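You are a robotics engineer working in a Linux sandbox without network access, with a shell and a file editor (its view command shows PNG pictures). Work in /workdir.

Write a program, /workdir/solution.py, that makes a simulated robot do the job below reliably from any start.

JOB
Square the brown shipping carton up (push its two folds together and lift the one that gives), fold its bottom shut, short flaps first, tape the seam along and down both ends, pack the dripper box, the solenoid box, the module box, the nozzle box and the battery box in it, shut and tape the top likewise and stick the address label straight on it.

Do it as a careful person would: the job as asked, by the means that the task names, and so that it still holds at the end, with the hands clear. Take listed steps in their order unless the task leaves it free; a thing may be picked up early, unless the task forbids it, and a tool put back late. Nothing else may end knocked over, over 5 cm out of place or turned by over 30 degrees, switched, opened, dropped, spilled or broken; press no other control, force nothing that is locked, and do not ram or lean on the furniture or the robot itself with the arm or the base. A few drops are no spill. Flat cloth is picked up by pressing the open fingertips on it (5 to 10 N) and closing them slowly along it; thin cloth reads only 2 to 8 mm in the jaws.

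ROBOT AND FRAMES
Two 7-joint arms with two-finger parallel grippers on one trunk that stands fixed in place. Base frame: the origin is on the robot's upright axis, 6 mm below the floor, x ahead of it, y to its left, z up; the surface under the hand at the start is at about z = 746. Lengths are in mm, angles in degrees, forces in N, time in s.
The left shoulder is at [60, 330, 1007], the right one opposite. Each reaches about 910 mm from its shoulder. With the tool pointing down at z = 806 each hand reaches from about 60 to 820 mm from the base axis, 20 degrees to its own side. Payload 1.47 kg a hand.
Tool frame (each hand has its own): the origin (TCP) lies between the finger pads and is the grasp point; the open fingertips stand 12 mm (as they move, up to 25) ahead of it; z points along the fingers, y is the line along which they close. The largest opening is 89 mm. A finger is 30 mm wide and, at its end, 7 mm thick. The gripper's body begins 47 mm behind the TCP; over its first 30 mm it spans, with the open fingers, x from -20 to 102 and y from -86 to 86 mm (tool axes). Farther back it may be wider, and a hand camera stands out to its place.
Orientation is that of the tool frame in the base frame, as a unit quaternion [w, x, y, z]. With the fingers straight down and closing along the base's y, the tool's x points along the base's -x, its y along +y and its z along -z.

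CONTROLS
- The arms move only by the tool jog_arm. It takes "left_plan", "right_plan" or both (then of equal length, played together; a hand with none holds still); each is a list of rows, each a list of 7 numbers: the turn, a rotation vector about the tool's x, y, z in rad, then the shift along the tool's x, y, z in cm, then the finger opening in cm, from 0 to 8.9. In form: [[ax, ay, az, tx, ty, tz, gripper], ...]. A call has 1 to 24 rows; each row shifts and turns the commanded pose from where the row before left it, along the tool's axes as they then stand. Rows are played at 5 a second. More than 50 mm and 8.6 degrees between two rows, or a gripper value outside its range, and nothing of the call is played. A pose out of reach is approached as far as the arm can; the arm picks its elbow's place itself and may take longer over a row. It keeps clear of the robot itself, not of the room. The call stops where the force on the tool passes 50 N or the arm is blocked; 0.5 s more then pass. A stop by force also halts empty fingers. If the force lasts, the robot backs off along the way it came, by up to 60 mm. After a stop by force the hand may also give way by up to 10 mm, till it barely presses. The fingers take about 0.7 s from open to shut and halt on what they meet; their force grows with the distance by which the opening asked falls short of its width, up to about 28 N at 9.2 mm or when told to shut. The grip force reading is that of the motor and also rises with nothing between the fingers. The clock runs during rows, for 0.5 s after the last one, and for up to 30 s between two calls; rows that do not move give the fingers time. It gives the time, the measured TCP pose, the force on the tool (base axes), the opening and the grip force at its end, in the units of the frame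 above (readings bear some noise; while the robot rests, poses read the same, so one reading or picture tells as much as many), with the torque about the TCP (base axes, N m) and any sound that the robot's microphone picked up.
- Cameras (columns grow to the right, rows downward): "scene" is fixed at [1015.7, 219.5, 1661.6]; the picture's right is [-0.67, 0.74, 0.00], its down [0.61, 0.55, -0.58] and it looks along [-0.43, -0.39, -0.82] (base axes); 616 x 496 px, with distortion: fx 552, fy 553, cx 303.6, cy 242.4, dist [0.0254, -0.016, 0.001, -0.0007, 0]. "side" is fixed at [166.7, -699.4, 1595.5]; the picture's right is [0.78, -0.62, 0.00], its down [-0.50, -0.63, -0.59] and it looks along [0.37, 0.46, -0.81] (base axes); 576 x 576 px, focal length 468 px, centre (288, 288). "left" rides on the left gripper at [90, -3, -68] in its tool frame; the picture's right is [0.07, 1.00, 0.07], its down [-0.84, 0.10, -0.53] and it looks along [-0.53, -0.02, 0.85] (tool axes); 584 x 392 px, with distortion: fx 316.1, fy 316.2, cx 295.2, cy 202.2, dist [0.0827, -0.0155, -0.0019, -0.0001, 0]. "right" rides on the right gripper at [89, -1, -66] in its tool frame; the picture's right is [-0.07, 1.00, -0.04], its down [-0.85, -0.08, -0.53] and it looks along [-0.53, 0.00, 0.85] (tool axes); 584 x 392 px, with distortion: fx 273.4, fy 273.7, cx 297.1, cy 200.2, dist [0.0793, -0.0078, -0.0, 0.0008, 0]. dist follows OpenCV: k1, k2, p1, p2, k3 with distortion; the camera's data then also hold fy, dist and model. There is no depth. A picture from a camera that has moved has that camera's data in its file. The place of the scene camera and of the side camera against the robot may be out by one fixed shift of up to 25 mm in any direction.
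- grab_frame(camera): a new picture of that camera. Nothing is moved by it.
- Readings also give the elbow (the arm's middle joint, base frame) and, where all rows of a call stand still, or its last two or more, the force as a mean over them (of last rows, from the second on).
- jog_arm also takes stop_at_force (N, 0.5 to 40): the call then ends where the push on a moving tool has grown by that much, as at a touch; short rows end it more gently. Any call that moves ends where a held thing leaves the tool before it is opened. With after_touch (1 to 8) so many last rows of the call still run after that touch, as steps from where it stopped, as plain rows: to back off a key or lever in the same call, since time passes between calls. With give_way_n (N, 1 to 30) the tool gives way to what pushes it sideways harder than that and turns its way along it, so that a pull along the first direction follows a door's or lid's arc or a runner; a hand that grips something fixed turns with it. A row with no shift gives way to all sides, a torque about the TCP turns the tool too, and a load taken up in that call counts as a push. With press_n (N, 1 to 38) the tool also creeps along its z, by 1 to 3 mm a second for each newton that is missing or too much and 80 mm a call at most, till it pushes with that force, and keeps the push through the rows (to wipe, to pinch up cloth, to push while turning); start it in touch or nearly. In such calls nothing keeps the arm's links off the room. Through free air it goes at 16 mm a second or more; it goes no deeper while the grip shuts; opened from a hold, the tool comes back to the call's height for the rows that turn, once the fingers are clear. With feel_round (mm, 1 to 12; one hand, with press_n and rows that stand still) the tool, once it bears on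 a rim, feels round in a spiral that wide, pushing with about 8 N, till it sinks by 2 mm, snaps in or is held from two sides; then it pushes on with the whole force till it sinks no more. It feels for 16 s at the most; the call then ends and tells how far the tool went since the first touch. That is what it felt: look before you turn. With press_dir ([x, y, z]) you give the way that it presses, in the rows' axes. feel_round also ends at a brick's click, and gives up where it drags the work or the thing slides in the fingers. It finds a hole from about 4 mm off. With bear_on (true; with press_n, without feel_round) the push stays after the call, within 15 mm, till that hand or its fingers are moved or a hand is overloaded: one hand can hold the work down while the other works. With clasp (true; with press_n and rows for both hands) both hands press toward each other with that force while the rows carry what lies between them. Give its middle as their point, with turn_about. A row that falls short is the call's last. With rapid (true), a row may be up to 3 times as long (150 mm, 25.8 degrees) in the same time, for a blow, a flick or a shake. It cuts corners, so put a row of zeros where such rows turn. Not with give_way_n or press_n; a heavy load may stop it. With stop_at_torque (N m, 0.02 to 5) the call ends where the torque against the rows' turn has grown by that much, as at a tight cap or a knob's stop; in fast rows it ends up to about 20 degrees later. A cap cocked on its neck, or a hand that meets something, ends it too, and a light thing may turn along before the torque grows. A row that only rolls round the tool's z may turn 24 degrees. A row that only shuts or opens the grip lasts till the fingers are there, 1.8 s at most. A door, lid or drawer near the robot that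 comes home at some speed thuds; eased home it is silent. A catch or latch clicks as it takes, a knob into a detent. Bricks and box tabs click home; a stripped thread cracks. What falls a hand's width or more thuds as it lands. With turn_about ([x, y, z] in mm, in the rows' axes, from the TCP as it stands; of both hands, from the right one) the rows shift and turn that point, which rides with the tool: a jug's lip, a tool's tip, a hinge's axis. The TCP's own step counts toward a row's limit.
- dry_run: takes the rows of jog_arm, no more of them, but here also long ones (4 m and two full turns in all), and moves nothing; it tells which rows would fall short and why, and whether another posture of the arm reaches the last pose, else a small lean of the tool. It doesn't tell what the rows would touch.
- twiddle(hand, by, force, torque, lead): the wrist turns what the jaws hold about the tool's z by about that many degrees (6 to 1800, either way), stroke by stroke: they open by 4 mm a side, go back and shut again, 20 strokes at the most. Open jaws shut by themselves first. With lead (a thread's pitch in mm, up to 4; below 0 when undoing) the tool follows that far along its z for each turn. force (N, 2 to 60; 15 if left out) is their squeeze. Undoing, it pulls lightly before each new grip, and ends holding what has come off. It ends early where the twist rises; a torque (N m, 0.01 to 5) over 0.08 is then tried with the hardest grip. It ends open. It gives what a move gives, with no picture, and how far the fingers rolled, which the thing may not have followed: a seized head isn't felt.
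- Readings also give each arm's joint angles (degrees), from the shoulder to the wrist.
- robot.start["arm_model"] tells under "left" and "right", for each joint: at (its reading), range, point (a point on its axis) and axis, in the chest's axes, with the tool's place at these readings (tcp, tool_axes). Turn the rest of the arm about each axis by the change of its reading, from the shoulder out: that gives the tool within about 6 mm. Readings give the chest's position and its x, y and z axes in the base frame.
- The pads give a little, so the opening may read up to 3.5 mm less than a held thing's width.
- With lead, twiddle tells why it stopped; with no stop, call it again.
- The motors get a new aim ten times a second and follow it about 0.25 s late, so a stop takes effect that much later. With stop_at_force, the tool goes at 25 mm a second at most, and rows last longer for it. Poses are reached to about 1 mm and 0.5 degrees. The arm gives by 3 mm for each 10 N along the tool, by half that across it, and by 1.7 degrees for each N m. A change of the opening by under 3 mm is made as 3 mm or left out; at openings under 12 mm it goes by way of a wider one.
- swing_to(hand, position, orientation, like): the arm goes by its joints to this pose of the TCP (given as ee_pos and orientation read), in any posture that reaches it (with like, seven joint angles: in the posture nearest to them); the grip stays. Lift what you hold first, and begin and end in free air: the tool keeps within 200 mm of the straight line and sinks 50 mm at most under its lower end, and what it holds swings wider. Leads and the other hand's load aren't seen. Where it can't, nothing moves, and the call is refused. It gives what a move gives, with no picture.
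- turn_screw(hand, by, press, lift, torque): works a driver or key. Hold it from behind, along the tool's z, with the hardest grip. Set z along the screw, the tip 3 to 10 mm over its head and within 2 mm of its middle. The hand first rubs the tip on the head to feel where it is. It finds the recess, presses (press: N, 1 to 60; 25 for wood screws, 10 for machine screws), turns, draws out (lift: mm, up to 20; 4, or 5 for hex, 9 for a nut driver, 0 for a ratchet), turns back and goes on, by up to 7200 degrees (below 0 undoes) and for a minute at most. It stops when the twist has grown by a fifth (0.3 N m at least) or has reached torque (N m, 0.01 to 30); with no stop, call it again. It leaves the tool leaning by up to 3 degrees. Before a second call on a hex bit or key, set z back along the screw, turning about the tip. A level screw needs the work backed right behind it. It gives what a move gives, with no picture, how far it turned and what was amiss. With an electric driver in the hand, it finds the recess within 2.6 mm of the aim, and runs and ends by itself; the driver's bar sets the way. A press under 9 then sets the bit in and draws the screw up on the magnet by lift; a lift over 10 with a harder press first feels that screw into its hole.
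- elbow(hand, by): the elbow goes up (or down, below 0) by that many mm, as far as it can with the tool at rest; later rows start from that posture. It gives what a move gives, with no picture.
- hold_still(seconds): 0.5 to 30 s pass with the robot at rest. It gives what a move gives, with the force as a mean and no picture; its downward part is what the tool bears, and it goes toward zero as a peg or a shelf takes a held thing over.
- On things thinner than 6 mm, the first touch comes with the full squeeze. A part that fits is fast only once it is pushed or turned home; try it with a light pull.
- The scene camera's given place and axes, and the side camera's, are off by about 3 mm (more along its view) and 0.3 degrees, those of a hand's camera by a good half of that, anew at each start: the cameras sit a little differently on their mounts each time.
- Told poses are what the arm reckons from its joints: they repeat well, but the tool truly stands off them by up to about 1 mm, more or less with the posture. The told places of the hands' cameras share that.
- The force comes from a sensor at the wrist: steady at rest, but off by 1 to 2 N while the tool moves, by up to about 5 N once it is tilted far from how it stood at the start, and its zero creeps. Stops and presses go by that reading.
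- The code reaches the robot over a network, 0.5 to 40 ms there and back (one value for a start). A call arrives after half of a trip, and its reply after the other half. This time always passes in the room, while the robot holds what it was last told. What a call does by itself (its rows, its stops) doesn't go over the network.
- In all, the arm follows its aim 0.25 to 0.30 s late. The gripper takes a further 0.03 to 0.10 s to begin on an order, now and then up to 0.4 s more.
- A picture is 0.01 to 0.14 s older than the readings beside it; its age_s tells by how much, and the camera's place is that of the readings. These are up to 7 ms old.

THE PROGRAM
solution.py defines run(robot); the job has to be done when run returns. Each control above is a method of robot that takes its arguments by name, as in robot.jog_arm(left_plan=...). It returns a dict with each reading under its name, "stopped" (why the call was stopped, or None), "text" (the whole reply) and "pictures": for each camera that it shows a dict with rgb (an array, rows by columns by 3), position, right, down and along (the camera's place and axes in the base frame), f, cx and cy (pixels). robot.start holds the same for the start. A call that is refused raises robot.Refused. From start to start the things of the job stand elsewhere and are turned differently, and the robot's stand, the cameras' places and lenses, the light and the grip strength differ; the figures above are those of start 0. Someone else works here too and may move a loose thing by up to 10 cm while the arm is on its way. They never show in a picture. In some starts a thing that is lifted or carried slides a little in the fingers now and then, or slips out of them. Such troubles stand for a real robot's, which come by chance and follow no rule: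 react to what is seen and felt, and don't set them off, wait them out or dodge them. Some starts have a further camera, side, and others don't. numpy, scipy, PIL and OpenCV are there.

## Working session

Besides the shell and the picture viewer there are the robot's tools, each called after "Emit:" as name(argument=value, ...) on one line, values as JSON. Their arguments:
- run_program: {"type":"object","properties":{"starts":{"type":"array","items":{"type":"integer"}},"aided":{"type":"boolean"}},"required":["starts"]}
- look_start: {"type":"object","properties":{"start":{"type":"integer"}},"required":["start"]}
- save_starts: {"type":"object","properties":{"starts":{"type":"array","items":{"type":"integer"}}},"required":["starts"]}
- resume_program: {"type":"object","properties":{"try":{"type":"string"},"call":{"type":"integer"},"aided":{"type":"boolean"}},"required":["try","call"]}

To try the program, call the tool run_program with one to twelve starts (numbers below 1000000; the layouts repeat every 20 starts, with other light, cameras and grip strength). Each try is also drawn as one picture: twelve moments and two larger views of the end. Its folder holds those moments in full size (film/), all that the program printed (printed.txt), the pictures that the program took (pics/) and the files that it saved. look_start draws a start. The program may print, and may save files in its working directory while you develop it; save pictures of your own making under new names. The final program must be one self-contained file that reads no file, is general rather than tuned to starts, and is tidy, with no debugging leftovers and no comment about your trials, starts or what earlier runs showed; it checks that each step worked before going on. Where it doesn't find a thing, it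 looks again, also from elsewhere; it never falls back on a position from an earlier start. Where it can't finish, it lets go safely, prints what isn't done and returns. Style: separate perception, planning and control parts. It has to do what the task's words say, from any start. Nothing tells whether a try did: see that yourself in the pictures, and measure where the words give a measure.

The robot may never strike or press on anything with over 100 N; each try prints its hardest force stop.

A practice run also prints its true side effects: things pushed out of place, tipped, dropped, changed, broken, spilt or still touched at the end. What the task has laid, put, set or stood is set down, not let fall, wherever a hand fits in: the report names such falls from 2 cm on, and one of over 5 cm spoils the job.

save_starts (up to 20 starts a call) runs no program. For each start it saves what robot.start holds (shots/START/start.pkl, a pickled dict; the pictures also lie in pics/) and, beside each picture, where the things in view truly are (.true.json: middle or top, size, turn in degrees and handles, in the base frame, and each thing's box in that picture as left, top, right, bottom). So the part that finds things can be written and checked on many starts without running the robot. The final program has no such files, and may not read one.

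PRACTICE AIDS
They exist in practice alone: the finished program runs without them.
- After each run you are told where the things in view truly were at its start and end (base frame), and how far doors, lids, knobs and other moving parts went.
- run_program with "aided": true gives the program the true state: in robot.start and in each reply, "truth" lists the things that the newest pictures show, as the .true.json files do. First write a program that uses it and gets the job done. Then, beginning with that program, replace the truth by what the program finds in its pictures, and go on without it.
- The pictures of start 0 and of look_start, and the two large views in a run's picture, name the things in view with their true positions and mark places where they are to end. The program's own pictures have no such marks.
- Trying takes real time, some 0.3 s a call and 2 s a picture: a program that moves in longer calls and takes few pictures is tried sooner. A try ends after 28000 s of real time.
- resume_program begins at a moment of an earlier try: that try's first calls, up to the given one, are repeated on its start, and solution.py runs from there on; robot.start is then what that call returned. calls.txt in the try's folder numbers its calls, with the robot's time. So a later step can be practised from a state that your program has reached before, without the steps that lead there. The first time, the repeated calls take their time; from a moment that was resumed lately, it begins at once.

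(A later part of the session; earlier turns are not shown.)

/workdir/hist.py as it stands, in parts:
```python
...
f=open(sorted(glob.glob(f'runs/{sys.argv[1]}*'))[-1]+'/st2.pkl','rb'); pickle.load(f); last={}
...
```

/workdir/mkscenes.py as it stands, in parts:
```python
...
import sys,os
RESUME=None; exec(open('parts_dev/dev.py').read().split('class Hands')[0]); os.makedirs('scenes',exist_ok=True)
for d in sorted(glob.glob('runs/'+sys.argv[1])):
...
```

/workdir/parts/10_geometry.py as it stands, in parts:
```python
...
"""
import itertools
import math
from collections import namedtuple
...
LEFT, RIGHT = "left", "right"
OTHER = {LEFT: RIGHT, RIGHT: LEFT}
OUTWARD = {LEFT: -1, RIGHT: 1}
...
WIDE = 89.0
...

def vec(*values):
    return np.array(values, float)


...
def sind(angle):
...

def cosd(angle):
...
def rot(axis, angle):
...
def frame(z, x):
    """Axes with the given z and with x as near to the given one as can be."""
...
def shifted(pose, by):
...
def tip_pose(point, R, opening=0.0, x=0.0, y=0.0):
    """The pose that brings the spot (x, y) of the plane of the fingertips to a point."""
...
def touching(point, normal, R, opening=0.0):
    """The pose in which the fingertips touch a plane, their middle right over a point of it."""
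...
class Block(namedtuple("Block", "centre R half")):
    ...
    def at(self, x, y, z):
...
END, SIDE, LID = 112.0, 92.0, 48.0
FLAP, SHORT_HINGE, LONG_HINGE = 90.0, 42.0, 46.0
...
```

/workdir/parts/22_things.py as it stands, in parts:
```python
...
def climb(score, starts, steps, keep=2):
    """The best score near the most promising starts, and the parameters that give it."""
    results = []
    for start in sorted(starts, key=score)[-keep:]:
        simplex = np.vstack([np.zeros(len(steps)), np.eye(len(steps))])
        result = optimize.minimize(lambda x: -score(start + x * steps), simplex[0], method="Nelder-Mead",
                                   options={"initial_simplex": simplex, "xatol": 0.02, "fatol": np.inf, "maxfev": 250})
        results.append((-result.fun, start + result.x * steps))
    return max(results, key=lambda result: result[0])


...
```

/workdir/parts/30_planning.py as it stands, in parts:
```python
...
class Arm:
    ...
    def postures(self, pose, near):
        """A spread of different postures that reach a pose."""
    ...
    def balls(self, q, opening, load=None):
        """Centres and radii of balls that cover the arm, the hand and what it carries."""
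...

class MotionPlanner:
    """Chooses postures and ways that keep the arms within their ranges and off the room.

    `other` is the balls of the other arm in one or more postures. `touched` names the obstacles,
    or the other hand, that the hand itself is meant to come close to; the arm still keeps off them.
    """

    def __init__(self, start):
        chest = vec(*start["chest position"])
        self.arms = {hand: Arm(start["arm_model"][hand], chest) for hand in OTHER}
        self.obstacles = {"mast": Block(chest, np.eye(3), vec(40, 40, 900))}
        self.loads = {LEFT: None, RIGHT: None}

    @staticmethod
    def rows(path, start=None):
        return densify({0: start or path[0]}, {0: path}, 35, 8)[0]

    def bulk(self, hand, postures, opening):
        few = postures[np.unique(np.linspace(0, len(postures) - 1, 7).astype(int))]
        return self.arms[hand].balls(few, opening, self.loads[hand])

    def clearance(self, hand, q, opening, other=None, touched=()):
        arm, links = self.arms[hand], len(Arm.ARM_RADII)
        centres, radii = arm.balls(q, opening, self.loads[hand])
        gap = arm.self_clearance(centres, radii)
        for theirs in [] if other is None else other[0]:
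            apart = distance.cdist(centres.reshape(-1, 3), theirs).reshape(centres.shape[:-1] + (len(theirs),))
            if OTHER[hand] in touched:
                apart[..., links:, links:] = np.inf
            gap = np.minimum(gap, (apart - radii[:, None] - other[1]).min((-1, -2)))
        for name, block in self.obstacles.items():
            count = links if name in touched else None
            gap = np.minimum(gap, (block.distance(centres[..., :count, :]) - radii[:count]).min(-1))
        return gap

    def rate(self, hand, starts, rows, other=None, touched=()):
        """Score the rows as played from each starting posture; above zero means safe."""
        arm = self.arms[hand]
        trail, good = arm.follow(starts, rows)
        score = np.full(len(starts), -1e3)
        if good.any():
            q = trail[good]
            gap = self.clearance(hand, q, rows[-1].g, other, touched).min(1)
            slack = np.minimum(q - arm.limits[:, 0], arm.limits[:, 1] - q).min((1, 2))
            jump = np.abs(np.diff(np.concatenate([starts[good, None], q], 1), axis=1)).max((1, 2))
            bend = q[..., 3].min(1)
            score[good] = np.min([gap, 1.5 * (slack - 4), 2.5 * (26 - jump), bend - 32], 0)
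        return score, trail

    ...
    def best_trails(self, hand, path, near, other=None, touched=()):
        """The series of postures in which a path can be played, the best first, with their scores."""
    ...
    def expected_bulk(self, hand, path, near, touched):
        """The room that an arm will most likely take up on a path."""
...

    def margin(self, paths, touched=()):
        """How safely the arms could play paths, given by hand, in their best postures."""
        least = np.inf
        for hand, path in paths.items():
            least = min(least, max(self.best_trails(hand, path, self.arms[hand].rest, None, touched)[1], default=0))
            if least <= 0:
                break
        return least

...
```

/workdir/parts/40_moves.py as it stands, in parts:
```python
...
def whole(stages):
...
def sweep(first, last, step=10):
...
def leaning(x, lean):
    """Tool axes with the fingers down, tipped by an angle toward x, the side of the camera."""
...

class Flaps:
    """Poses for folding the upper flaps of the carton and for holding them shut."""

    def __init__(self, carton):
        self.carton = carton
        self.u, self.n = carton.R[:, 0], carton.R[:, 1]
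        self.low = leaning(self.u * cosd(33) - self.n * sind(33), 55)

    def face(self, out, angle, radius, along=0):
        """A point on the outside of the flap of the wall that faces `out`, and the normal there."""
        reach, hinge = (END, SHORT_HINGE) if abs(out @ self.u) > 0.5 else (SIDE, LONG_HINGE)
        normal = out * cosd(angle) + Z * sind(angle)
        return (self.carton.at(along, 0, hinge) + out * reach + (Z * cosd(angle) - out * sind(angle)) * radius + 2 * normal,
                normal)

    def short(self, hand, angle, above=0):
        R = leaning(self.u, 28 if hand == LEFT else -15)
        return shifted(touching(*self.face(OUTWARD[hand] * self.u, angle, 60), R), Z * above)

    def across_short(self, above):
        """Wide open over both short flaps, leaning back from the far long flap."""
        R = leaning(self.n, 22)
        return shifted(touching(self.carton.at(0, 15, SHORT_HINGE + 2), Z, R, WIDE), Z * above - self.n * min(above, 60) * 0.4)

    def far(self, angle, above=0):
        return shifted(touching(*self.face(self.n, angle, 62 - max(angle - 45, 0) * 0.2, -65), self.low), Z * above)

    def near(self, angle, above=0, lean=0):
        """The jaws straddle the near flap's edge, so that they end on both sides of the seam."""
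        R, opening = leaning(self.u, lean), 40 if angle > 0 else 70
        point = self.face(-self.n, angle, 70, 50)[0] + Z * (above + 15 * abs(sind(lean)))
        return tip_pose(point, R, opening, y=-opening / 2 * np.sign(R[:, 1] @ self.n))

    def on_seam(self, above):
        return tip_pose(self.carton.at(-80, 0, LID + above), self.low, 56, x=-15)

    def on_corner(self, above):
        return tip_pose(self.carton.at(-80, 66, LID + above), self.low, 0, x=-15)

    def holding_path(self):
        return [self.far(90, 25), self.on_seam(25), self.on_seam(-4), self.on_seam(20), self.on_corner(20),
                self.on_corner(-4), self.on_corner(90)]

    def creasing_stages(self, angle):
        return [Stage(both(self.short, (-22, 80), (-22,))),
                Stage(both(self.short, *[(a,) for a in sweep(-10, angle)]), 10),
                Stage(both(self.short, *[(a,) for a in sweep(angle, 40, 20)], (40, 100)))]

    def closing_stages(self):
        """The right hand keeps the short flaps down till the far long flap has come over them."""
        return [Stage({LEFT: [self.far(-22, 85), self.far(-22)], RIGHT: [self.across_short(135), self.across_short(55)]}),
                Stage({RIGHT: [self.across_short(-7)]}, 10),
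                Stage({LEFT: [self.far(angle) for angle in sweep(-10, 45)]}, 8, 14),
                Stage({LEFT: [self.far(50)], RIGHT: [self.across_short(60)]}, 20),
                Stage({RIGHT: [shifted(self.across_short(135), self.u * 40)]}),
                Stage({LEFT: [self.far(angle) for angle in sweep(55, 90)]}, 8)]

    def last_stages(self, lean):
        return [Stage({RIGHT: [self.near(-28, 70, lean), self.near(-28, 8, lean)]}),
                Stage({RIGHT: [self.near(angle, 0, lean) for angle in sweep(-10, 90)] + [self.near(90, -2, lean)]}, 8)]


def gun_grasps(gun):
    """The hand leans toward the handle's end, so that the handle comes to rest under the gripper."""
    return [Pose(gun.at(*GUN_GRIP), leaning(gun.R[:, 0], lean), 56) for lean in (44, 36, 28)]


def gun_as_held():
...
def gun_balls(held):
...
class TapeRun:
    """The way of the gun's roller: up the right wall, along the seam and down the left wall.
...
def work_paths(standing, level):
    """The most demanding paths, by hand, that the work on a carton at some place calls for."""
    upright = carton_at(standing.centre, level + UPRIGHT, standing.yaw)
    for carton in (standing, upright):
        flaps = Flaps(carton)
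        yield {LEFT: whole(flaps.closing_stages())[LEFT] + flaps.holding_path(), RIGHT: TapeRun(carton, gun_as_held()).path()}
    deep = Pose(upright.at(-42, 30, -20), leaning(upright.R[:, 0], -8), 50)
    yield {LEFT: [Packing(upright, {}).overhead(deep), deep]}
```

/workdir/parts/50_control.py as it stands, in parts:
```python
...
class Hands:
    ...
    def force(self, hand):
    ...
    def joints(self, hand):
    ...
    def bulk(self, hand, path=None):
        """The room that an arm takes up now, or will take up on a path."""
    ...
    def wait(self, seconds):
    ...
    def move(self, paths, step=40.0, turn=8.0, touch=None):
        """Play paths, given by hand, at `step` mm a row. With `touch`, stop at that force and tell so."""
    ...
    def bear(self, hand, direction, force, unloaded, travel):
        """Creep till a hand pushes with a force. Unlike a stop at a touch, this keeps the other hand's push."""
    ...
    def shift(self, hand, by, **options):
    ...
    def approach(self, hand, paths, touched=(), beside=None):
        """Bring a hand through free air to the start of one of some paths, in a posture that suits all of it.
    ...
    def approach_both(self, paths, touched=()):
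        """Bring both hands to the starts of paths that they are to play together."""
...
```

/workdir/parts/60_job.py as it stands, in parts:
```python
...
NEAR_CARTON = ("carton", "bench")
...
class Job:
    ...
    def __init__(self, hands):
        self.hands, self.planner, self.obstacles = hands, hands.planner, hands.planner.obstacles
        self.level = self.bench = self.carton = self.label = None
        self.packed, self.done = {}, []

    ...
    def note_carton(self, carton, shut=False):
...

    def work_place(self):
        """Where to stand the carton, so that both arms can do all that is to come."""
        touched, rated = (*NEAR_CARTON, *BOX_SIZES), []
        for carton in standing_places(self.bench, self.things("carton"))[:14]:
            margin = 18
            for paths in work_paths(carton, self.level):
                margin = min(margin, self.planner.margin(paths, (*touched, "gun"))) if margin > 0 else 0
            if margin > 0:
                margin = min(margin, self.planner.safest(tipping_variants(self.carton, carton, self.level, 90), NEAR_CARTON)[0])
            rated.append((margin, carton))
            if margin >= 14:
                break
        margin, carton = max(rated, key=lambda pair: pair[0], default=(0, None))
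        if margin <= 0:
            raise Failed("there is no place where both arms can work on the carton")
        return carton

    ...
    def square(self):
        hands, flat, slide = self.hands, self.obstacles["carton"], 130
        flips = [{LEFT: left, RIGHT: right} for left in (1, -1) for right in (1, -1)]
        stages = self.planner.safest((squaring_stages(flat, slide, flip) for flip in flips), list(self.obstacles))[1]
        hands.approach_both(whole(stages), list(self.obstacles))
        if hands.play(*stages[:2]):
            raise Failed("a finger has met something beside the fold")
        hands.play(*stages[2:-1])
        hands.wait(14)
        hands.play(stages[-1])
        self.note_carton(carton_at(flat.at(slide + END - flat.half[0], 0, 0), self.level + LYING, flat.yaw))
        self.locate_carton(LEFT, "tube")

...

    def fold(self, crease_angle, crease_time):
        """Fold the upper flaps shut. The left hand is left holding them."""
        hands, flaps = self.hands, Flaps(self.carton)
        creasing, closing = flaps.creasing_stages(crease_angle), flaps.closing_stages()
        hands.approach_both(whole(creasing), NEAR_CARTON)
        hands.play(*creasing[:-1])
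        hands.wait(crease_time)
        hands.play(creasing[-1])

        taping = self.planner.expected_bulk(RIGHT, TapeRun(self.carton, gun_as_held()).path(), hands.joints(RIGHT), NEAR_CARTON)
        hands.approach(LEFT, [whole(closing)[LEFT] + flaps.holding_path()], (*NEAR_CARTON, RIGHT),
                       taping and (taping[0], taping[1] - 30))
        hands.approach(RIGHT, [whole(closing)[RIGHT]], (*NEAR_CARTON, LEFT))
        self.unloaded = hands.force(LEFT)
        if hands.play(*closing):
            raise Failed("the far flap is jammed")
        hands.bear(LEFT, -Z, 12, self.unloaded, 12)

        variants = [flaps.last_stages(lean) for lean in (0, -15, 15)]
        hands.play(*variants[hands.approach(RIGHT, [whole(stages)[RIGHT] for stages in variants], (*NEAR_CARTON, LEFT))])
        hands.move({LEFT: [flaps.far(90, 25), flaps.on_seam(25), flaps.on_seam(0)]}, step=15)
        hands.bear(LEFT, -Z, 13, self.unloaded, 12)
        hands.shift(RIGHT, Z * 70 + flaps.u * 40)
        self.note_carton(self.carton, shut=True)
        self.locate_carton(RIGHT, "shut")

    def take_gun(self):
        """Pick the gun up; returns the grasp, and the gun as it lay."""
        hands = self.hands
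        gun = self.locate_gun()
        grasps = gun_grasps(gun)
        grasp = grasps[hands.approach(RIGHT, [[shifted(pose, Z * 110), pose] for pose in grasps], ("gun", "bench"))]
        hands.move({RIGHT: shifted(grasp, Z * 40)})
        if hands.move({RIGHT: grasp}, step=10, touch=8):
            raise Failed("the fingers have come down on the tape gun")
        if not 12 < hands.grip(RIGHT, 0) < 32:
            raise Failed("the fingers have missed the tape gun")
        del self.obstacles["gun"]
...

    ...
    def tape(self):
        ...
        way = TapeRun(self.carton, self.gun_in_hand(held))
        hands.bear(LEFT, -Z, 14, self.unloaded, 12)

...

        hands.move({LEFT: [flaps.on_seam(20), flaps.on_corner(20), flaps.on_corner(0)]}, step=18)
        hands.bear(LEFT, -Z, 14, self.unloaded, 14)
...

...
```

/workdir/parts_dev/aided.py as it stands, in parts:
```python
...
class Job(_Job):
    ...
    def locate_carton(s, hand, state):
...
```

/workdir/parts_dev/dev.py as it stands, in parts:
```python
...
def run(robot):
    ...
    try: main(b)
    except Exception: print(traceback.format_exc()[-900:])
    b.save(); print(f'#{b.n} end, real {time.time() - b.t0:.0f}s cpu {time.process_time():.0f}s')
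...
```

View /workdir/runs/033_start2/film.png

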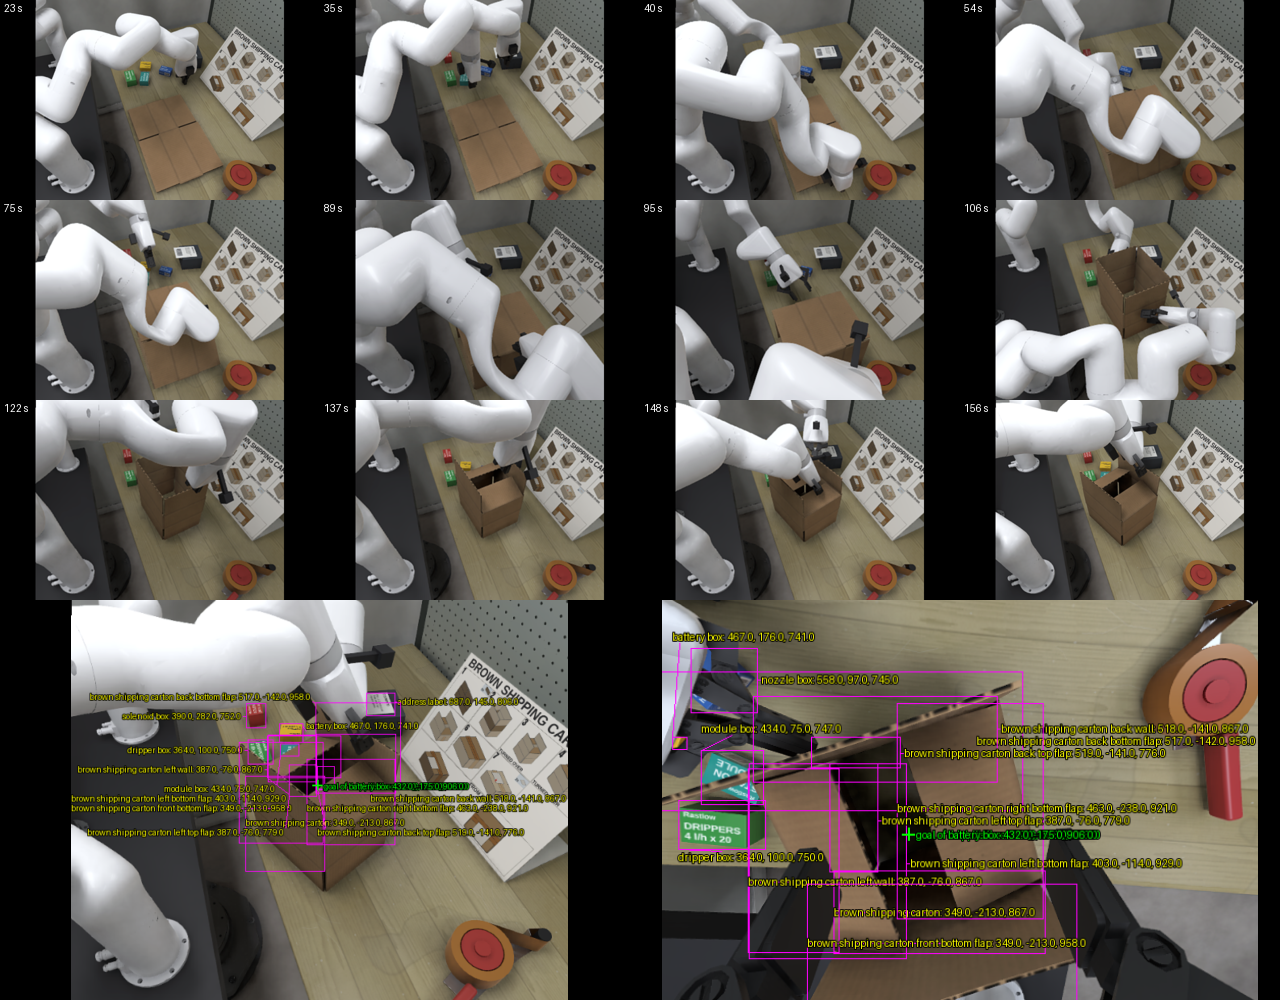

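```bash
cd /workdir
python3 - <<'E'
p='parts/40_moves.py'; s=open(p).read()
a=s.index("class Flaps:"); b=s.index("def gun_grasps")
s=s[:a]+'''class Flaps:
    """Paths for folding the upper flaps of the carton and for holding them shut.

    A push from the side would only shove the light carton away. So a fingertip bears down on the
    flap's edge, which pins the carton, and leads it inward till the flap can be pressed from above.
    Each such path begins over the edge, and its second pose is on the edge.
    """

    def __init__(self, carton):
        self.carton = carton
        self.u, self.n = carton.R[:, 0], carton.R[:, 1]
        self.low = leaning(self.u * cosd(33) - self.n * sind(33), 55)

    def point(self, out, angle, radius, along=0):
        """A point of the flap of the wall that faces `out`."""
        reach, hinge = (END, SHORT_HINGE) if abs(out @ self.u) > 0.5 else (SIDE, LONG_HINGE)
        return self.carton.at(along, 0, hinge) + out * (reach - 1) + (Z * cosd(angle) - out * sind(angle)) * radius

    def on_face(self, out, angle, R, along=0):
        normal = out * cosd(angle) + Z * sind(angle)
        return touching(self.point(out, angle, 60, along) + 2 * normal, normal, R)

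    def by_edge(self, out, along, turn_at):
        path = [tip_pose(self.point(out, angle, FLAP - sunk, along), turn_at(angle))
                for angle, sunk in ((0, 5), (8, 5), (16, 4), (24, 3), (32, 2), (42, 1))]
        return [shifted(path[0], Z * 40)] + path

    def short(self, hand, angle):
        def turn_at(angle):
            return leaning(self.u, -OUTWARD[hand] * min(10 + angle * 0.4, 25))

        out = OUTWARD[hand] * self.u
        return self.by_edge(out, 0, turn_at) + [self.on_face(out, a, turn_at(a)) for a in sweep(70, angle)]

    def off_short(self, hand, angle):
        path = self.short(hand, angle)
        return path[:6:-1] + [shifted(path[6], Z * 55 + OUTWARD[hand] * self.u * 30)]

    def across_short(self, above):
        """Wide open over both short flaps, leaning back from the far long flap."""
        R = leaning(self.n, 22)
        return shifted(touching(self.carton.at(0, 15, SHORT_HINGE + 2), Z, R, WIDE), Z * above - self.n * min(above, 60) * 0.4)

    def far(self):
        R = frame(self.u * 0.6 - self.n * 0.17 - Z, self.n)
        return self.by_edge(self.n, -65, lambda angle: R) + [self.on_face(self.n, angle, R, -65) for angle in (70, 90)]

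    def near(self):
        """It ends with the fingertip across the seam, holding both long flaps."""
        def turn_at(angle):
            return leaning(self.n, 10 - angle / 9)

        return (self.by_edge(-self.n, 45, turn_at)
                + [tip_pose(self.point(-self.n, angle, FLAP, 45), turn_at(angle)) for angle in (58, 74, 90)])

    def on_seam(self, above):
        return tip_pose(self.carton.at(-80, 0, LID + above), self.low, 56, x=-15)

    def on_corner(self, above):
        return tip_pose(self.carton.at(-80, 66, LID + above), self.low, 0, x=-15)

    def to_seam(self):
        return [shifted(self.far()[-1], Z * 35), self.on_seam(35), self.on_seam(0)]

    def to_corner(self):
        return [self.on_seam(20), self.on_corner(20), self.on_corner(0)]

    def left_path(self):
        """All that the left hand does from the long flaps on till the seam is taped."""
        return self.far() + self.to_seam() + self.to_corner() + [self.on_corner(90)]


'''+s[b:]
s=s.replace("whole(flaps.closing_stages())[LEFT] + flaps.holding_path()","flaps.left_path()")
open(p,'w').write(s)
p='parts/60_job.py'; s=open(p).read()
a=s.index("    def fold(self"); b=s.index("    def take_gun")
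s=s[:a]+'''    def lead_flaps(self, paths):
        """From above, bear down on the edges of flaps and lead them along paths, given by hand."""
        hands = self.hands
        self.unloaded.update({hand: hands.force(hand) for hand in paths})
        hands.move({hand: path[1] for hand, path in paths.items()}, step=8)
        for hand in paths:
            hands.bear(hand, -Z, 12, self.unloaded[hand], 7)
        hands.move({hand: [shifted(pose, hands.aim[hand].p - path[1].p) for pose in path[2:6]] + path[6:]
                    for hand, path in paths.items()}, step=9)

    def fold(self, crease_angle, crease_time):
        """Fold the upper flaps shut. The left hand is left holding them."""
        hands, flaps, touched = self.hands, Flaps(self.carton), (*NEAR_CARTON, LEFT, RIGHT)
        short = {hand: flaps.short(hand, crease_angle) for hand in OTHER}
        hands.approach_both(short, NEAR_CARTON)
        self.lead_flaps(short)
        hands.wait(crease_time)
        hands.move({hand: flaps.off_short(hand, crease_angle) for hand in OTHER})

        taping = self.planner.expected_bulk(RIGHT, TapeRun(self.carton, gun_as_held()).path(), hands.joints(RIGHT), touched)
        hands.approach(LEFT, [flaps.left_path()], touched, taping and (taping[0], taping[1] - 30))
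        over, low, down = (flaps.across_short(above) for above in (135, 55, -7))
        hands.approach(RIGHT, [[over, down, over] + flaps.near()], touched, hands.bulk(LEFT, flaps.far()))
        hands.move({RIGHT: low})
        hands.move({RIGHT: down}, step=10)
        self.lead_flaps({LEFT: flaps.far()[:-2]})
        hands.move({RIGHT: [low, over]}, step=25)
        hands.move({LEFT: flaps.far()[-2:]}, step=9)
        hands.bear(LEFT, -Z, 12, self.unloaded[LEFT], 12)

        hands.move({RIGHT: flaps.near()[0]})
        self.lead_flaps({RIGHT: flaps.near()})
        hands.bear(RIGHT, -Z, 10, self.unloaded[RIGHT], 8)
        hands.move({LEFT: flaps.to_seam()}, step=15)
        hands.bear(LEFT, -Z, 13, self.unloaded[LEFT], 12)
        hands.shift(RIGHT, Z * 70 + flaps.u * 40)
        self.note_carton(self.carton, shut=True)
        self.locate_carton(RIGHT, "shut")

'''+s[b:]
s=s.replace("self.packed, self.done = {}, []","self.packed, self.unloaded, self.done = {}, {}, []")
s=s.replace("14, self.unloaded, ","14, self.unloaded[LEFT], ").replace("[flaps.on_seam(20), flaps.on_corner(20), flaps.on_corner(0)]","flaps.to_corner()")
s=s.replace("flat.at(slide + END - flat.half[0]","flat.at(slide + 30 + END - flat.half[0]")
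open(p,'w').write(s)
E
./b "aided mockjob"; ./mk 2 3; ./b aided 033_start2 49
```

```text
--- 2 place [ 480. -165.  867.] -80 == #248 t491 cpu10 tape the top
<run_path>.Failed: not written
--- 3 place [ 480. -150.  876.] -80 == #257 t502 cpu26 tape the top
<run_path>.Failed: not written
```

Emit:
resume_program(try="033_start2", call=49, aided=true)

```text
start 2: the program ran to its end; ended at 136 s after 8 calls; force stops 0; side effects: none; picture: runs/034_start2/film.png
truly, at the start (base frame, mm): brown shipping carton middle [443.0, -189.0, 732.0], turned -88.0 degrees; dripper box middle [364.0, 100.0, 750.0], turned -92.0 degrees; brown shipping carton inside top [403.0, -190.0, 824.0], turned -88.0 degrees; solenoid box middle [390.0, 282.0, 752.0], turned 84.0 degrees; module box middle [434.0, 75.0, 747.0], turned 68.0 degrees; nozzle box middle [558.0, 97.0, 745.0], turned -40.0 degrees; battery box middle [467.0, 176.0, 741.0], turned 158.0 degrees; address label middle [687.0, 145.0, 806.0], turned -102.0 degrees; brown shipping carton left bottom flap middle [354.0, -172.0, 739.0], turned to 0.0 degrees (shut 90.0, open 0.0); brown shipping carton left wall middle [442.0, -169.0, 739.0], turned to 2.0 degrees (shut 90.0, open 0.0); brown shipping carton front bottom flap middle [351.0, -193.0, 732.0], turned to 0.0 degrees (shut 90.0, open 0.0); label feeder middle [712.0, 140.0, 768.0], turned -102.0 degrees; brown shipping carton left top flap middle [529.0, -165.0, 739.0], turned to 0.0 degrees (shut 90.0, open 0.0); brown shipping carton front top flap middle [534.0, -185.0, 732.0], turned to 0.0 degrees (shut 90.0, open 0.0); brown shipping carton back bottom flap middle [359.0, -372.0, 742.0], turned to 0.0 degrees (shut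 90.0, open 0.0); brown shipping carton back wall middle [450.0, -369.0, 742.0], turned to 178.0 degrees (shut 90.0, open 0.0)
truly, at the end (base frame, mm): brown shipping carton middle [391.0, -180.0, 867.0], turned -80.0 degrees; dripper box middle [364.0, 100.0, 750.0], turned -92.0 degrees; brown shipping carton inside top [481.0, -165.0, 906.0], turned -80.0 degrees; solenoid box middle [390.0, 282.0, 752.0], turned 84.0 degrees; module box middle [434.0, 75.0, 747.0], turned 68.0 degrees; nozzle box middle [558.0, 97.0, 745.0], turned -40.0 degrees; battery box middle [467.0, 176.0, 741.0], turned 158.0 degrees; address label middle [687.0, 145.0, 806.0], turned -102.0 degrees; brown shipping carton right bottom flap middle [494.0, -234.0, 927.0], turned to 66.6 degrees (shut 90.0, open 0.0); brown shipping carton left bottom flap middle [470.0, -97.0, 926.0], turned to 67.1 degrees (shut 90.0, open 0.0); brown shipping carton back bottom flap middle [572.0, -151.0, 958.0], turned to 0.1 degrees (shut 90.0, open 0.0); brown shipping carton front bottom flap middle [391.0, -180.0, 958.0], turned to 0.6 degrees (shut 90.0, open 0.0); brown shipping carton left wall middle [463.0, -55.0, 867.0], turned to 89.3 degrees (shut 90.0, open 0.0); brown shipping carton right wall middle [500.0, -276.0, 867.0], turned to 89.3 degrees (shut 90.0, open 0.0); brown shipping carton back wall middle [572.0, -151.0, 867.0], turned to 90.7 degrees (shut 90.0, open 0.0); brown shipping carton left top flap middle [463.0, -55.0, 779.0], turned to -0.0 degrees (shut 90.0, open 0.0)
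truly, parts that move: brown shipping carton left bottom flap turns from 90 (shut) to 0 (open) degrees: 0 at the start, 0 to 116.9 on the way, 67.1 at the end; brown shipping carton left wall turns from 90 (shut) to 0 (open) degrees: 2 at the start, 2 to 135 on the way, 89.3 at the end; brown shipping carton front bottom flap turns from 90 (shut) to 0 (open) degrees: 0 at the start, 0 to 0.6 on the way, 0.6 at the end; brown shipping carton left top flap turns from 90 (shut) to 0 (open) degrees: 0 at the start, 0 to 0 on the way, -0 at the end; brown shipping carton front top flap turns from 90 (shut) to 0 (open) degrees: 0 at the start, 0 to 1.1 on the way, 1.1 at the end; brown shipping carton back bottom flap turns from 90 (shut) to 0 (open) degrees: 0 at the start, 0 to 0.1 on the way, 0.1 at the end; brown shipping carton back wall turns from 90 (shut) to 0 (open) degrees: 178 at the start, 45 to 178 on the way, 90.7 at the end; brown shipping carton back top flap turns from 90 (shut) to 0 (open) degrees: 0 at the start, 0 to 0.1 on the way, 0.1 at the end
#57 NOWAY left fold main 1 now [-22.   7.  64. 107.  11.  51. -44.] 26.0
why left -7 [-5. 27. 46. 83.  9. 61. 39.] self 108 {'other': (-7, 10, 5, 3, 11)} slack 60 J 2 jump 10 bend 83 lost 0 / 35
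Traceback (most recent call last):
  File "solution.py", line 1710, in run
    try: main(b)
         ~~~~^^^
  File "solution.py", line 1754, in main
    step(); j.done.append(name); print(f"== #{b.n} t{b.reading['clock']:.0f} cpu{time.process_time():.0f} {name}")
    ~~~~^^
  File "solution.py", line 1502, in fold
    hands.approach(LEFT, [flaps.left_path()], touched, taping and (taping[0], taping[1] - 30))
    ~~~~~~~~~~~~~~^^^^^^^^^^^^^^^^^^^^^^^^^^^^^^^^^^^^^^^^^^^^^^^^^^^^^^^^^^^^^^^^^^^^^^^^^^^^
  File "solution.py", line 1733, in _approach
    try: return _ap(s,hand,paths,touched,beside)
                ~~~^^^^^^^^^^^^^^^^^^^^^^^^^^^^^
  File "solution.py", line 1295, in approach
    raise NoWay(f"the {hand} arm finds no clear way")
<run_path>.NoWay: the left arm finds no clear way

#57 end, real 26s cpu 1s
```

```bash
cd /workdir && python3 - <<'E'
p='parts/30_planning.py'; s=open(p).read()
s=s.replace('''class MotionPlanner:
    """Chooses postures and ways that keep the arms within their ranges and off the room.

    `other` is the balls of the other arm in one or more postures. `touched` names the obstacles,
    or the other hand, that the hand itself is meant to come close to; the arm still keeps off them.
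''','''Bulk = namedtuple("Bulk", "centres radii late", defaults=(False,))
Bulk.__doc__ = "The balls of an arm in one or more postures; if `late`, they count only at the end of a path."


class MotionPlanner:
    """Chooses postures and ways that keep the arms within their ranges and off the room.

    `other` is the bulk of the other arm. `touched` names the obstacles, or the other hand,
    that the hand itself is meant to come close to; the arm still keeps off them.
''')
s=s.replace('''    @staticmethod
    def rows(path''','''    def supposing(self, loads=(), **obstacles):
        """A planner for a later time, when loads and obstacles have changed; None stands for a thing that is gone."""
        later = copy.copy(self)
        later.loads = {**self.loads, **dict(loads)}
        later.obstacles = {name: block for name, block in {**self.obstacles, **obstacles}.items() if block}
        return later

    @staticmethod
    def rows(path''')
s=s.replace("        return self.arms[hand].balls(few, opening, self.loads[hand])","        return Bulk(*self.arms[hand].balls(few, opening, self.loads[hand]))")
s=s.replace("else other[0]:","else other.centres:").replace("radii[:, None] - other[1])","radii[:, None] - other.radii)")
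s=s.replace("""            gap = self.clearance(hand, q, rows[-1].g, other, touched).min(1)
""","""            gap = self.clearance(hand, q, rows[-1].g, None if other and other.late else other, touched).min(1)
            gap = np.minimum(gap, self.clearance(hand, q[:, -1], rows[-1].g, other, touched))
""")
s=s.replace('''    def margin(self, paths''','''    def pairing(self, holding, working, near, touched):
        """The margin, and the right arm's bulk, with which it works while the left stays at the end of its path."""
        ends, scores = self.best_trails(LEFT, holding, self.arms[LEFT].rest, None, touched)
        best = 0, None
        for trail, score in zip(*self.best_trails(RIGHT, working, near, None, touched)) if len(ends) else ():
            if min(score, 18) > best[0]:
                bulk = Bulk(*self.arms[RIGHT].balls(trail[::3], 0, self.loads[RIGHT]), late=True)
                margin = min(score, np.minimum(scores, self.clearance(LEFT, ends[:, -1], 0, bulk, touched)).max())
                best = max(best, (margin, bulk), key=first)
        return best

    def margin(self, paths''')
s=s.replace("key=lambda pair: pair[0]","key=first")
open(p,'w').write(s)
p='parts/10_geometry.py'; s=open(p).read()
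s=s.replace("import itertools\n","import copy\nimport itertools\n").replace('''def vec(*values):''','''def first(pair):
    return pair[0]


def vec(*values):''')
open(p,'w').write(s)
p='parts/40_moves.py'; s=open(p).read()
s=s.replace(" + self.to_corner() + [self.on_corner(90)]"," + self.to_corner()")
open(p,'w').write(s)
p='parts/60_job.py'; s=open(p).read()
s=s.replace("""        taping = self.planner.expected_bulk(RIGHT, TapeRun(self.carton, gun_as_held()).path(), hands.joints(RIGHT), touched)
        hands.approach(LEFT, [flaps.left_path()], touched, taping and (taping[0], taping[1] - 30))
""","""        hands.approach(LEFT, [flaps.left_path()], touched, self.taping_room(self.carton)[1])
""")
s=s.replace('''    def work_place(self):''','''    def taping_room(self, carton, **changes):
        """The margin that holding and taping leave the arms at a place of the carton, and the right arm's bulk."""
        planner = self.planner.supposing({RIGHT: gun_balls(gun_as_held())}, gun=None, carton=carton, **changes)
        return planner.pairing(Flaps(carton).left_path(), TapeRun(carton, gun_as_held()).path(),
                               self.hands.joints(RIGHT), (*NEAR_CARTON, LEFT, RIGHT))

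    def work_place(self):''')
open(p,'w').write(s)
E
grep -n "first" parts/*.py | grep -v '"""\|first_half' | cut -c1-150
```

```text
parts/10_geometry.py:36:def first(pair):
parts/30_planning.py:213:                best = max(best, (margin, bulk), key=first)
parts/30_planning.py:232:        return max(rated, key=first, default=(0, None))
parts/40_moves.py:18:def sweep(first, last, step=10):
parts/40_moves.py:19:    return np.linspace(first, last, 1 + math.ceil(abs(last - first) / step))
parts/40_moves.py:121:    first, high, last = start.centre[2], level + 180, goal.centre[2]
parts/40_moves.py:123:        Stage(both(clasp, (0, first + 70, 50), (0, first, 22))),
parts/40_moves.py:124:        Stage(both(clasp, (0, first, -7)), 6),
parts/40_moves.py:125:        Stage(both(clasp, (0, first + 10, -7), *[(share, high, -7) for share in np.linspace(0, 1, 16)], (1, last + 7, -7)), 15),
parts/50_control.py:81:        for first in range(0, count, size):
parts/50_control.py:82:            part = {hand: [self.aim[hand]] + rows[hand][first:first + size] for hand in paths}
parts/50_control.py:185:        for first, clear_away in ((LEFT, False), (RIGHT, False), (LEFT, True), (RIGHT, True)):
parts/50_control.py:186:            second = OTHER[first]
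parts/50_control.py:193:                self.approach(first, [paths[first]], touched, expected)
parts/50_control.py:194:                self.approach(second, [paths[second]], touched, self.bulk(first, paths[first]))
parts/60_job.py:6:BENCH_UNDER_SHOULDERS = 267     # a first guess, good to some cm; the height is then felt
```

```bash
cd /workdir && sed -i 's/key=first/key=score_of/; s/key=lambda pair: pair\[0\]/key=score_of/; s/key=lambda result: result\[0\]/key=score_of/; s/^def first(pair):/def score_of(pair):/' parts/*.py && ./b "aided mockjob"; ./mk 2 3 1 9; ./b aided 033_start2 49
```

```text
--- 2  
cpu{time.process_time():.0f} {name}")
ValueError: too many values to unpack (expected 2)
--- 3  
cpu{time.process_time():.0f} {name}")
ValueError: too many values to unpack (expected 2)
--- 1  
cpu{time.process_time():.0f} {name}")
ValueError: too many values to unpack (expected 2)
--- 9  
cpu{time.process_time():.0f} {name}")
ValueError: too many values to unpack (expected 2)
```

Emit:
resume_program(try="033_start2", call=49, aided=true)

```text
start 2: the program ran to its end; ended at 161 s after 25 calls; force stops 0; side effects: pk carton back bottom is still touched; picture: runs/035_start2/film.png
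truly, at the start (base frame, mm): brown shipping carton middle [443.0, -189.0, 732.0], turned -88.0 degrees; dripper box middle [364.0, 100.0, 750.0], turned -92.0 degrees; brown shipping carton inside top [403.0, -190.0, 824.0], turned -88.0 degrees; solenoid box middle [390.0, 282.0, 752.0], turned 84.0 degrees; module box middle [434.0, 75.0, 747.0], turned 68.0 degrees; nozzle box middle [558.0, 97.0, 745.0], turned -40.0 degrees; battery box middle [467.0, 176.0, 741.0], turned 158.0 degrees; address label middle [687.0, 145.0, 806.0], turned -102.0 degrees; brown shipping carton left bottom flap middle [354.0, -172.0, 739.0], turned to 0.0 degrees (shut 90.0, open 0.0); brown shipping carton left wall middle [442.0, -169.0, 739.0], turned to 2.0 degrees (shut 90.0, open 0.0); brown shipping carton front bottom flap middle [351.0, -193.0, 732.0], turned to 0.0 degrees (shut 90.0, open 0.0); label feeder middle [712.0, 140.0, 768.0], turned -102.0 degrees; brown shipping carton left top flap middle [529.0, -165.0, 739.0], turned to 0.0 degrees (shut 90.0, open 0.0); brown shipping carton front top flap middle [534.0, -185.0, 732.0], turned to 0.0 degrees (shut 90.0, open 0.0); brown shipping carton back bottom flap middle [359.0, -372.0, 742.0], turned to 0.0 degrees (shut 90.0, open 0.0); brown shipping carton back wall middle [450.0, -369.0, 742.0], turned to 178.0 degrees (shut 90.0, open 0.0)
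truly, at the end (base frame, mm): brown shipping carton middle [422.0, -171.0, 867.0], turned -82.0 degrees; dripper box middle [364.0, 100.0, 750.0], turned -92.0 degrees; brown shipping carton inside top [513.0, -158.0, 906.0], turned -82.0 degrees; solenoid box middle [390.0, 282.0, 752.0], turned 84.0 degrees; module box middle [434.0, 75.0, 747.0], turned 68.0 degrees; nozzle box middle [558.0, 97.0, 745.0], turned -40.0 degrees; address label middle [687.0, 145.0, 806.0], turned -102.0 degrees; brown shipping carton left bottom flap middle [503.0, -95.0, 909.0], turned to 90.0 degrees (shut 90.0, open 0.0); brown shipping carton left wall middle [498.0, -49.0, 867.0], turned to 88.9 degrees (shut 90.0, open 0.0); brown shipping carton front bottom flap middle [422.0, -171.0, 958.0], turned to 0.5 degrees (shut 90.0, open 0.0); brown shipping carton back bottom flap middle [559.0, -155.0, 912.0], turned to 90.3 degrees (shut 90.0, open 0.0); brown shipping carton back wall middle [604.0, -149.0, 867.0], turned to 91.1 degrees (shut 90.0, open 0.0); brown shipping carton right bottom flap middle [523.0, -225.0, 909.0], turned to 90.0 degrees (shut 90.0, open 0.0); brown shipping carton left top flap middle [498.0, -49.0, 779.0], turned to -0.0 degrees (shut 90.0, open 0.0); brown shipping carton back top flap middle [601.0, -150.0, 776.0], turned to 4.0 degrees (shut 90.0, open 0.0); brown shipping carton front top flap middle [421.0, -171.0, 776.0], turned to -0.4 degrees (shut 90.0, open 0.0)
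truly, parts that move: brown shipping carton left bottom flap turns from 90 (shut) to 0 (open) degrees: 0 at the start, 0 to 117.6 on the way, 90 at the end; brown shipping carton left wall turns from 90 (shut) to 0 (open) degrees: 2 at the start, 2 to 89.4 on the way, 88.9 at the end; brown shipping carton front bottom flap turns from 90 (shut) to 0 (open) degrees: 0 at the start, 0 to 0.6 on the way, 0.5 at the end; brown shipping carton left top flap turns from 90 (shut) to 0 (open) degrees: 0 at the start, 0 to 0 on the way, -0 at the end; brown shipping carton front top flap turns from 90 (shut) to 0 (open) degrees: 0 at the start, -0.4 to 1.2 on the way, -0.4 at the end; brown shipping carton back bottom flap turns from 90 (shut) to 0 (open) degrees: 0 at the start, -1 to 90.3 on the way, 90.3 at the end; brown shipping carton back wall turns from 90 (shut) to 0 (open) degrees: 178 at the start, 90.6 to 178 on the way, 91.1 at the end; brown shipping carton right bottom flap turns from 90 (shut) to 0 (open) degrees: 0 at the start, -0.1 to 116.2 on the way, 90 at the end
Traceback (most recent call last):
  File "solution.py", line 1743, in run
    try: main(b)
         ~~~~^^^
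  File "solution.py", line 1787, in main
    step(); j.done.append(name); print(f"== #{b.n} t{b.reading['clock']:.0f} cpu{time.process_time():.0f} {name}")
    ~~~~^^
  File "solution.py", line 1546, in fold
    self.lead_flaps({RIGHT: flaps.near()})
    ~~~~~~~~~~~~~~~^^^^^^^^^^^^^^^^^^^^^^^
  File "solution.py", line 1522, in lead_flaps
    hands.bear(hand, -Z, 12, self.unloaded[hand], 7)
    ~~~~~~~~~~^^^^^^^^^^^^^^^^^^^^^^^^^^^^^^^^^^^^^^
  File "solution.py", line 1263, in bear
    raise Failed(f"the {hand} hand finds nothing firm to press on")
<run_path>.Failed: the right hand finds nothing firm to press on

#74 end, real 48s cpu 1s
```

```bash
cd /workdir; sed -n '4,60p' runs/035_start2/trace.txt | cut -c1-170; python3 hist.py 035 50 80 carton 'right wall' 'bottom*'; grep -B6 ValueError /tmp/mk2.txt | cut -c1-150
```

```text
#53 t124 jog_a lead_flaps.move | l [ 461.3  -51.8 1023.3] F[-0.2 -0.6  7.5] w0.0 | r [ 501.6 -277.4 1024. ] F[ 1.  -0.5  9.4] w0.0 
#54 t125 jog_a lead_flaps.bear | l [ 461.3  -52.3 1023.2] F[-1.  -0.3 12. ] w0.0 
#55 t126 jog_a lead_flaps.bear | r [ 502.1 -277.3 1023.9] F[-0.4 -0.7 12. ] w0.0 
#56 t130 jog_a lead_flaps.move | l [ 471.5 -102.9  916.3] F[-0.3 -0.5  4.9] w0.0 | r [ 492.2 -224.9  916. ] F[ 0.4 -1.1  4.7] w0.0 
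#57 t134 hold_ fold.wait  
#58 t136 jog_a fold.move | l [ 465.2  -73.7 1051.8] F[-0.2 -0.4 -0.2] w0.0 | r [ 496.9 -254.  1051.3] F[ 0.2 -0.4  0. ] w0.0 
#59 t140 jog_a fold._approach | l [ 560.7  -71.2 1058.8] F[-0.7 -0.6  0.2] w0.0 
#60 t143 jog_a fold._approach | r [ 466.8 -165.9 1063.3] F[ 0.  -0.8  0. ] w88.9 
#61 t144 jog_a fold.move | r [ 468.4 -165.8  983. ] F[ 0.2 -0.6 -0.1] w88.9 
#62 t146 jog_a fold.move | r [ 492.2 -160.8  922.5] F[-1.1  0.   3.4] w89.3 
#63 t148 jog_a lead_flaps.move | l [ 562.   -71.2 1025.9] F[-0.6  0.3  9.2] w0.0 
#64 t148 jog_a lead_flaps.bear | l [ 562.3  -71.1 1025.7] F[-1.   0.7 10.7] w0.0 
#65 t151 jog_a lead_flaps.move | l [ 502.9  -81.3 1004.6] F[-1.2  0.9  7.2] w0.0 
#66 t153 jog_a fold.move | r [ 467.  -166.  1063.7] F[ 0.3 -0.6 -0.4] w88.9 
#67 t155 jog_a fold.move | l [502.4 -82.2 943.2] F[-0.1 -1.   3.7] w0.0 
#68 t156 jog_a fold.bear | l [502.  -82.2 939.7] F[-0.4 -1.   3.9] w0.0 
#69 t156 jog_a fold.bear | l [501.8 -82.3 937.2] F[-1.4  0.1  7.2] w0.0 
#70 t157 jog_a fold.bear | l [502.4 -82.1 936.8] F[-2.2  1.3 11.1] w0.0 
#71 t158 jog_a fold.move | r [ 394.5 -224.6 1063.1] F[ 0.4 -0.7 -0.4] w0.0 
#72 t160 jog_a lead_flaps.move | r [ 394.1 -224.3 1022.5] F[ 0.3 -0.3 -0.2] w0.0 
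#73 t160 jog_a lead_flaps.bear | r [ 394.8 -224.6 1019.4] F[ 0.  -0.5 -0.2] w0.0 
#74 t161 jog_a lead_flaps.bear | r [ 394.4 -224.5 1016.1] F[ 0.1 -0.2 -0.1] w0.0 
53 c=[392, -180, 867] y-80.0 t90 lbf=0 rbf=-0
54 lbf=1
56 lbf=117 rbf=116
57 lbf=118
58 c=[391, -180, 867] y-80.0 t90 lbf=68 rbf=67
62 c=[398, -178, 867] y-80.0 t90 lbf=94 rbf=94
63 bbf=-1
65 bbf=41
66 lbf=86 rbf=88
67 c=[421, -171, 867] y-82.0 t90 lbf=90 fbf=0 bbf=87 rbf=90
68 bbf=89
69 bbf=90
70 c=[422, -171, 867] y-82.0 t90
  File "/workdir/solution.py", line 1213, in look
    return self.view(self.call("grab_frame", camera=camera)["pictures"][camera])
           ~~~~~~~~~^^^^^^^^^^^^^^^^^^^^^^^^^^^^^^^^^^^^^^^^^^^^^^^^^^^^^^^^^^^^
  File "/workdir/solution.py", line 1207, in view
    pose, (centres, radii) = self.pose(hand), self.bulk(hand)
          ^^^^^^^^^^^^^^^^
ValueError: too many values to unpack (expected 2)
```

```bash
cd /workdir
python3 - <<'E'
p='parts/40_moves.py'; s=open(p).read()
s=s.replace("""        R = leaning(self.n, 22)
        return shifted(touching(self.carton.at(0, 15, SHORT_HINGE + 2), Z, R, WIDE), Z * above - self.n * min(above, 60) * 0.4)
""","""        return touching(self.carton.at(0, -15, SHORT_HINGE + 2 + above), Z, leaning(self.n, 12), WIDE)
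""")
s=s.replace("""        R = frame(self.u * 0.6 - self.n * 0.17 - Z, self.n)
        return self.by_edge(self.n, -65, lambda angle: R) + [self.on_face(self.n, angle, R, -65) for angle in (70, 90)]
""","""        def turn_at(angle):
            return rot(self.u, -min(14 + angle * 0.4, 30)) @ frame(self.u * 0.55 - Z, self.n)

        return self.by_edge(self.n, -65, turn_at) + [self.on_face(self.n, a, turn_at(a), -65) for a in (60, 75, 90)]
""")
open(p,'w').write(s)
p='parts/50_control.py'; s=open(p).read()
s=s.replace("pose, (centres, radii) =","pose, (centres, radii, _) =")
open(p,'w').write(s)
p='parts_dev/dev.py'; s=open(p).read()
s=s.replace("print(traceback.format_exc()[-900:])","print('EXC', ' > '.join(f'{f.name}:{f.lineno}' for f in traceback.extract_tb(sys.exc_info()[2])[2:]), repr(sys.exc_info()[1])[:300])")
open(p,'w').write(s)
E
./b "aided mockjob"; ./mk 2 3 1 9; ./b aided 033_start2 49
```

```text
--- 2 place [ 480. -165.  867.] -80 == #248 t491 cpu10 tape the top
EXC stick_label:1657 Failed('not written')
--- 3 place [ 480. -150.  876.] -80 == #254 t496 cpu28 tape the top
EXC stick_label:1657 Failed('not written')
--- 1 place [ 420. -195.  872.] -75 == #262 t521 cpu25 tape the top
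EXC stick_label:1657 Failed('not written')
--- 9 place [ 435. -225.  875.] -75 == #263 t526 cpu19 tape the top
EXC stick_label:1657 Failed('not written')
```

```bash
cd /workdir && python3 - <<'E'
p='parts/40_moves.py'; s=open(p).read()
s=s.replace("""        return touching(self.carton.at(0, -15, SHORT_HINGE + 2 + above), Z, leaning(self.n, 12), WIDE)
""","""        back = 2 + np.clip(above - 15, 0, 50) / 2
        return touching(self.carton.at(0, -back, SHORT_HINGE + 2 + above), Z, leaning(self.n, 12), WIDE)
""")
open(p,'w').write(s)
p='parts/60_job.py'; s=open(p).read()
s=s.replace("""        over, low, down = (flaps.across_short(above) for above in (135, 55, -7))
""","""        over, high, low, down = (flaps.across_short(above) for above in (135, 60, 15, -7))
""").replace("""        hands.move({RIGHT: low})
        hands.move({RIGHT: down}, step=10)
        self.lead_flaps({LEFT: flaps.far()[:-2]})
        hands.move({RIGHT: [low, over]}, step=25)
        hands.move({LEFT: flaps.far()[-2:]}, step=9)
""","""        hands.move({RIGHT: shifted(down, Z * 65)})
        hands.move({RIGHT: down}, step=10)
        self.lead_flaps({LEFT: flaps.far()[:-3]})
        hands.move({RIGHT: [low, high, over]}, step=25)
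        hands.move({LEFT: flaps.far()[-3:]}, step=9)
""")
open(p,'w').write(s)
E
./b aided 033_start2 49
```

```text
(no output)
```

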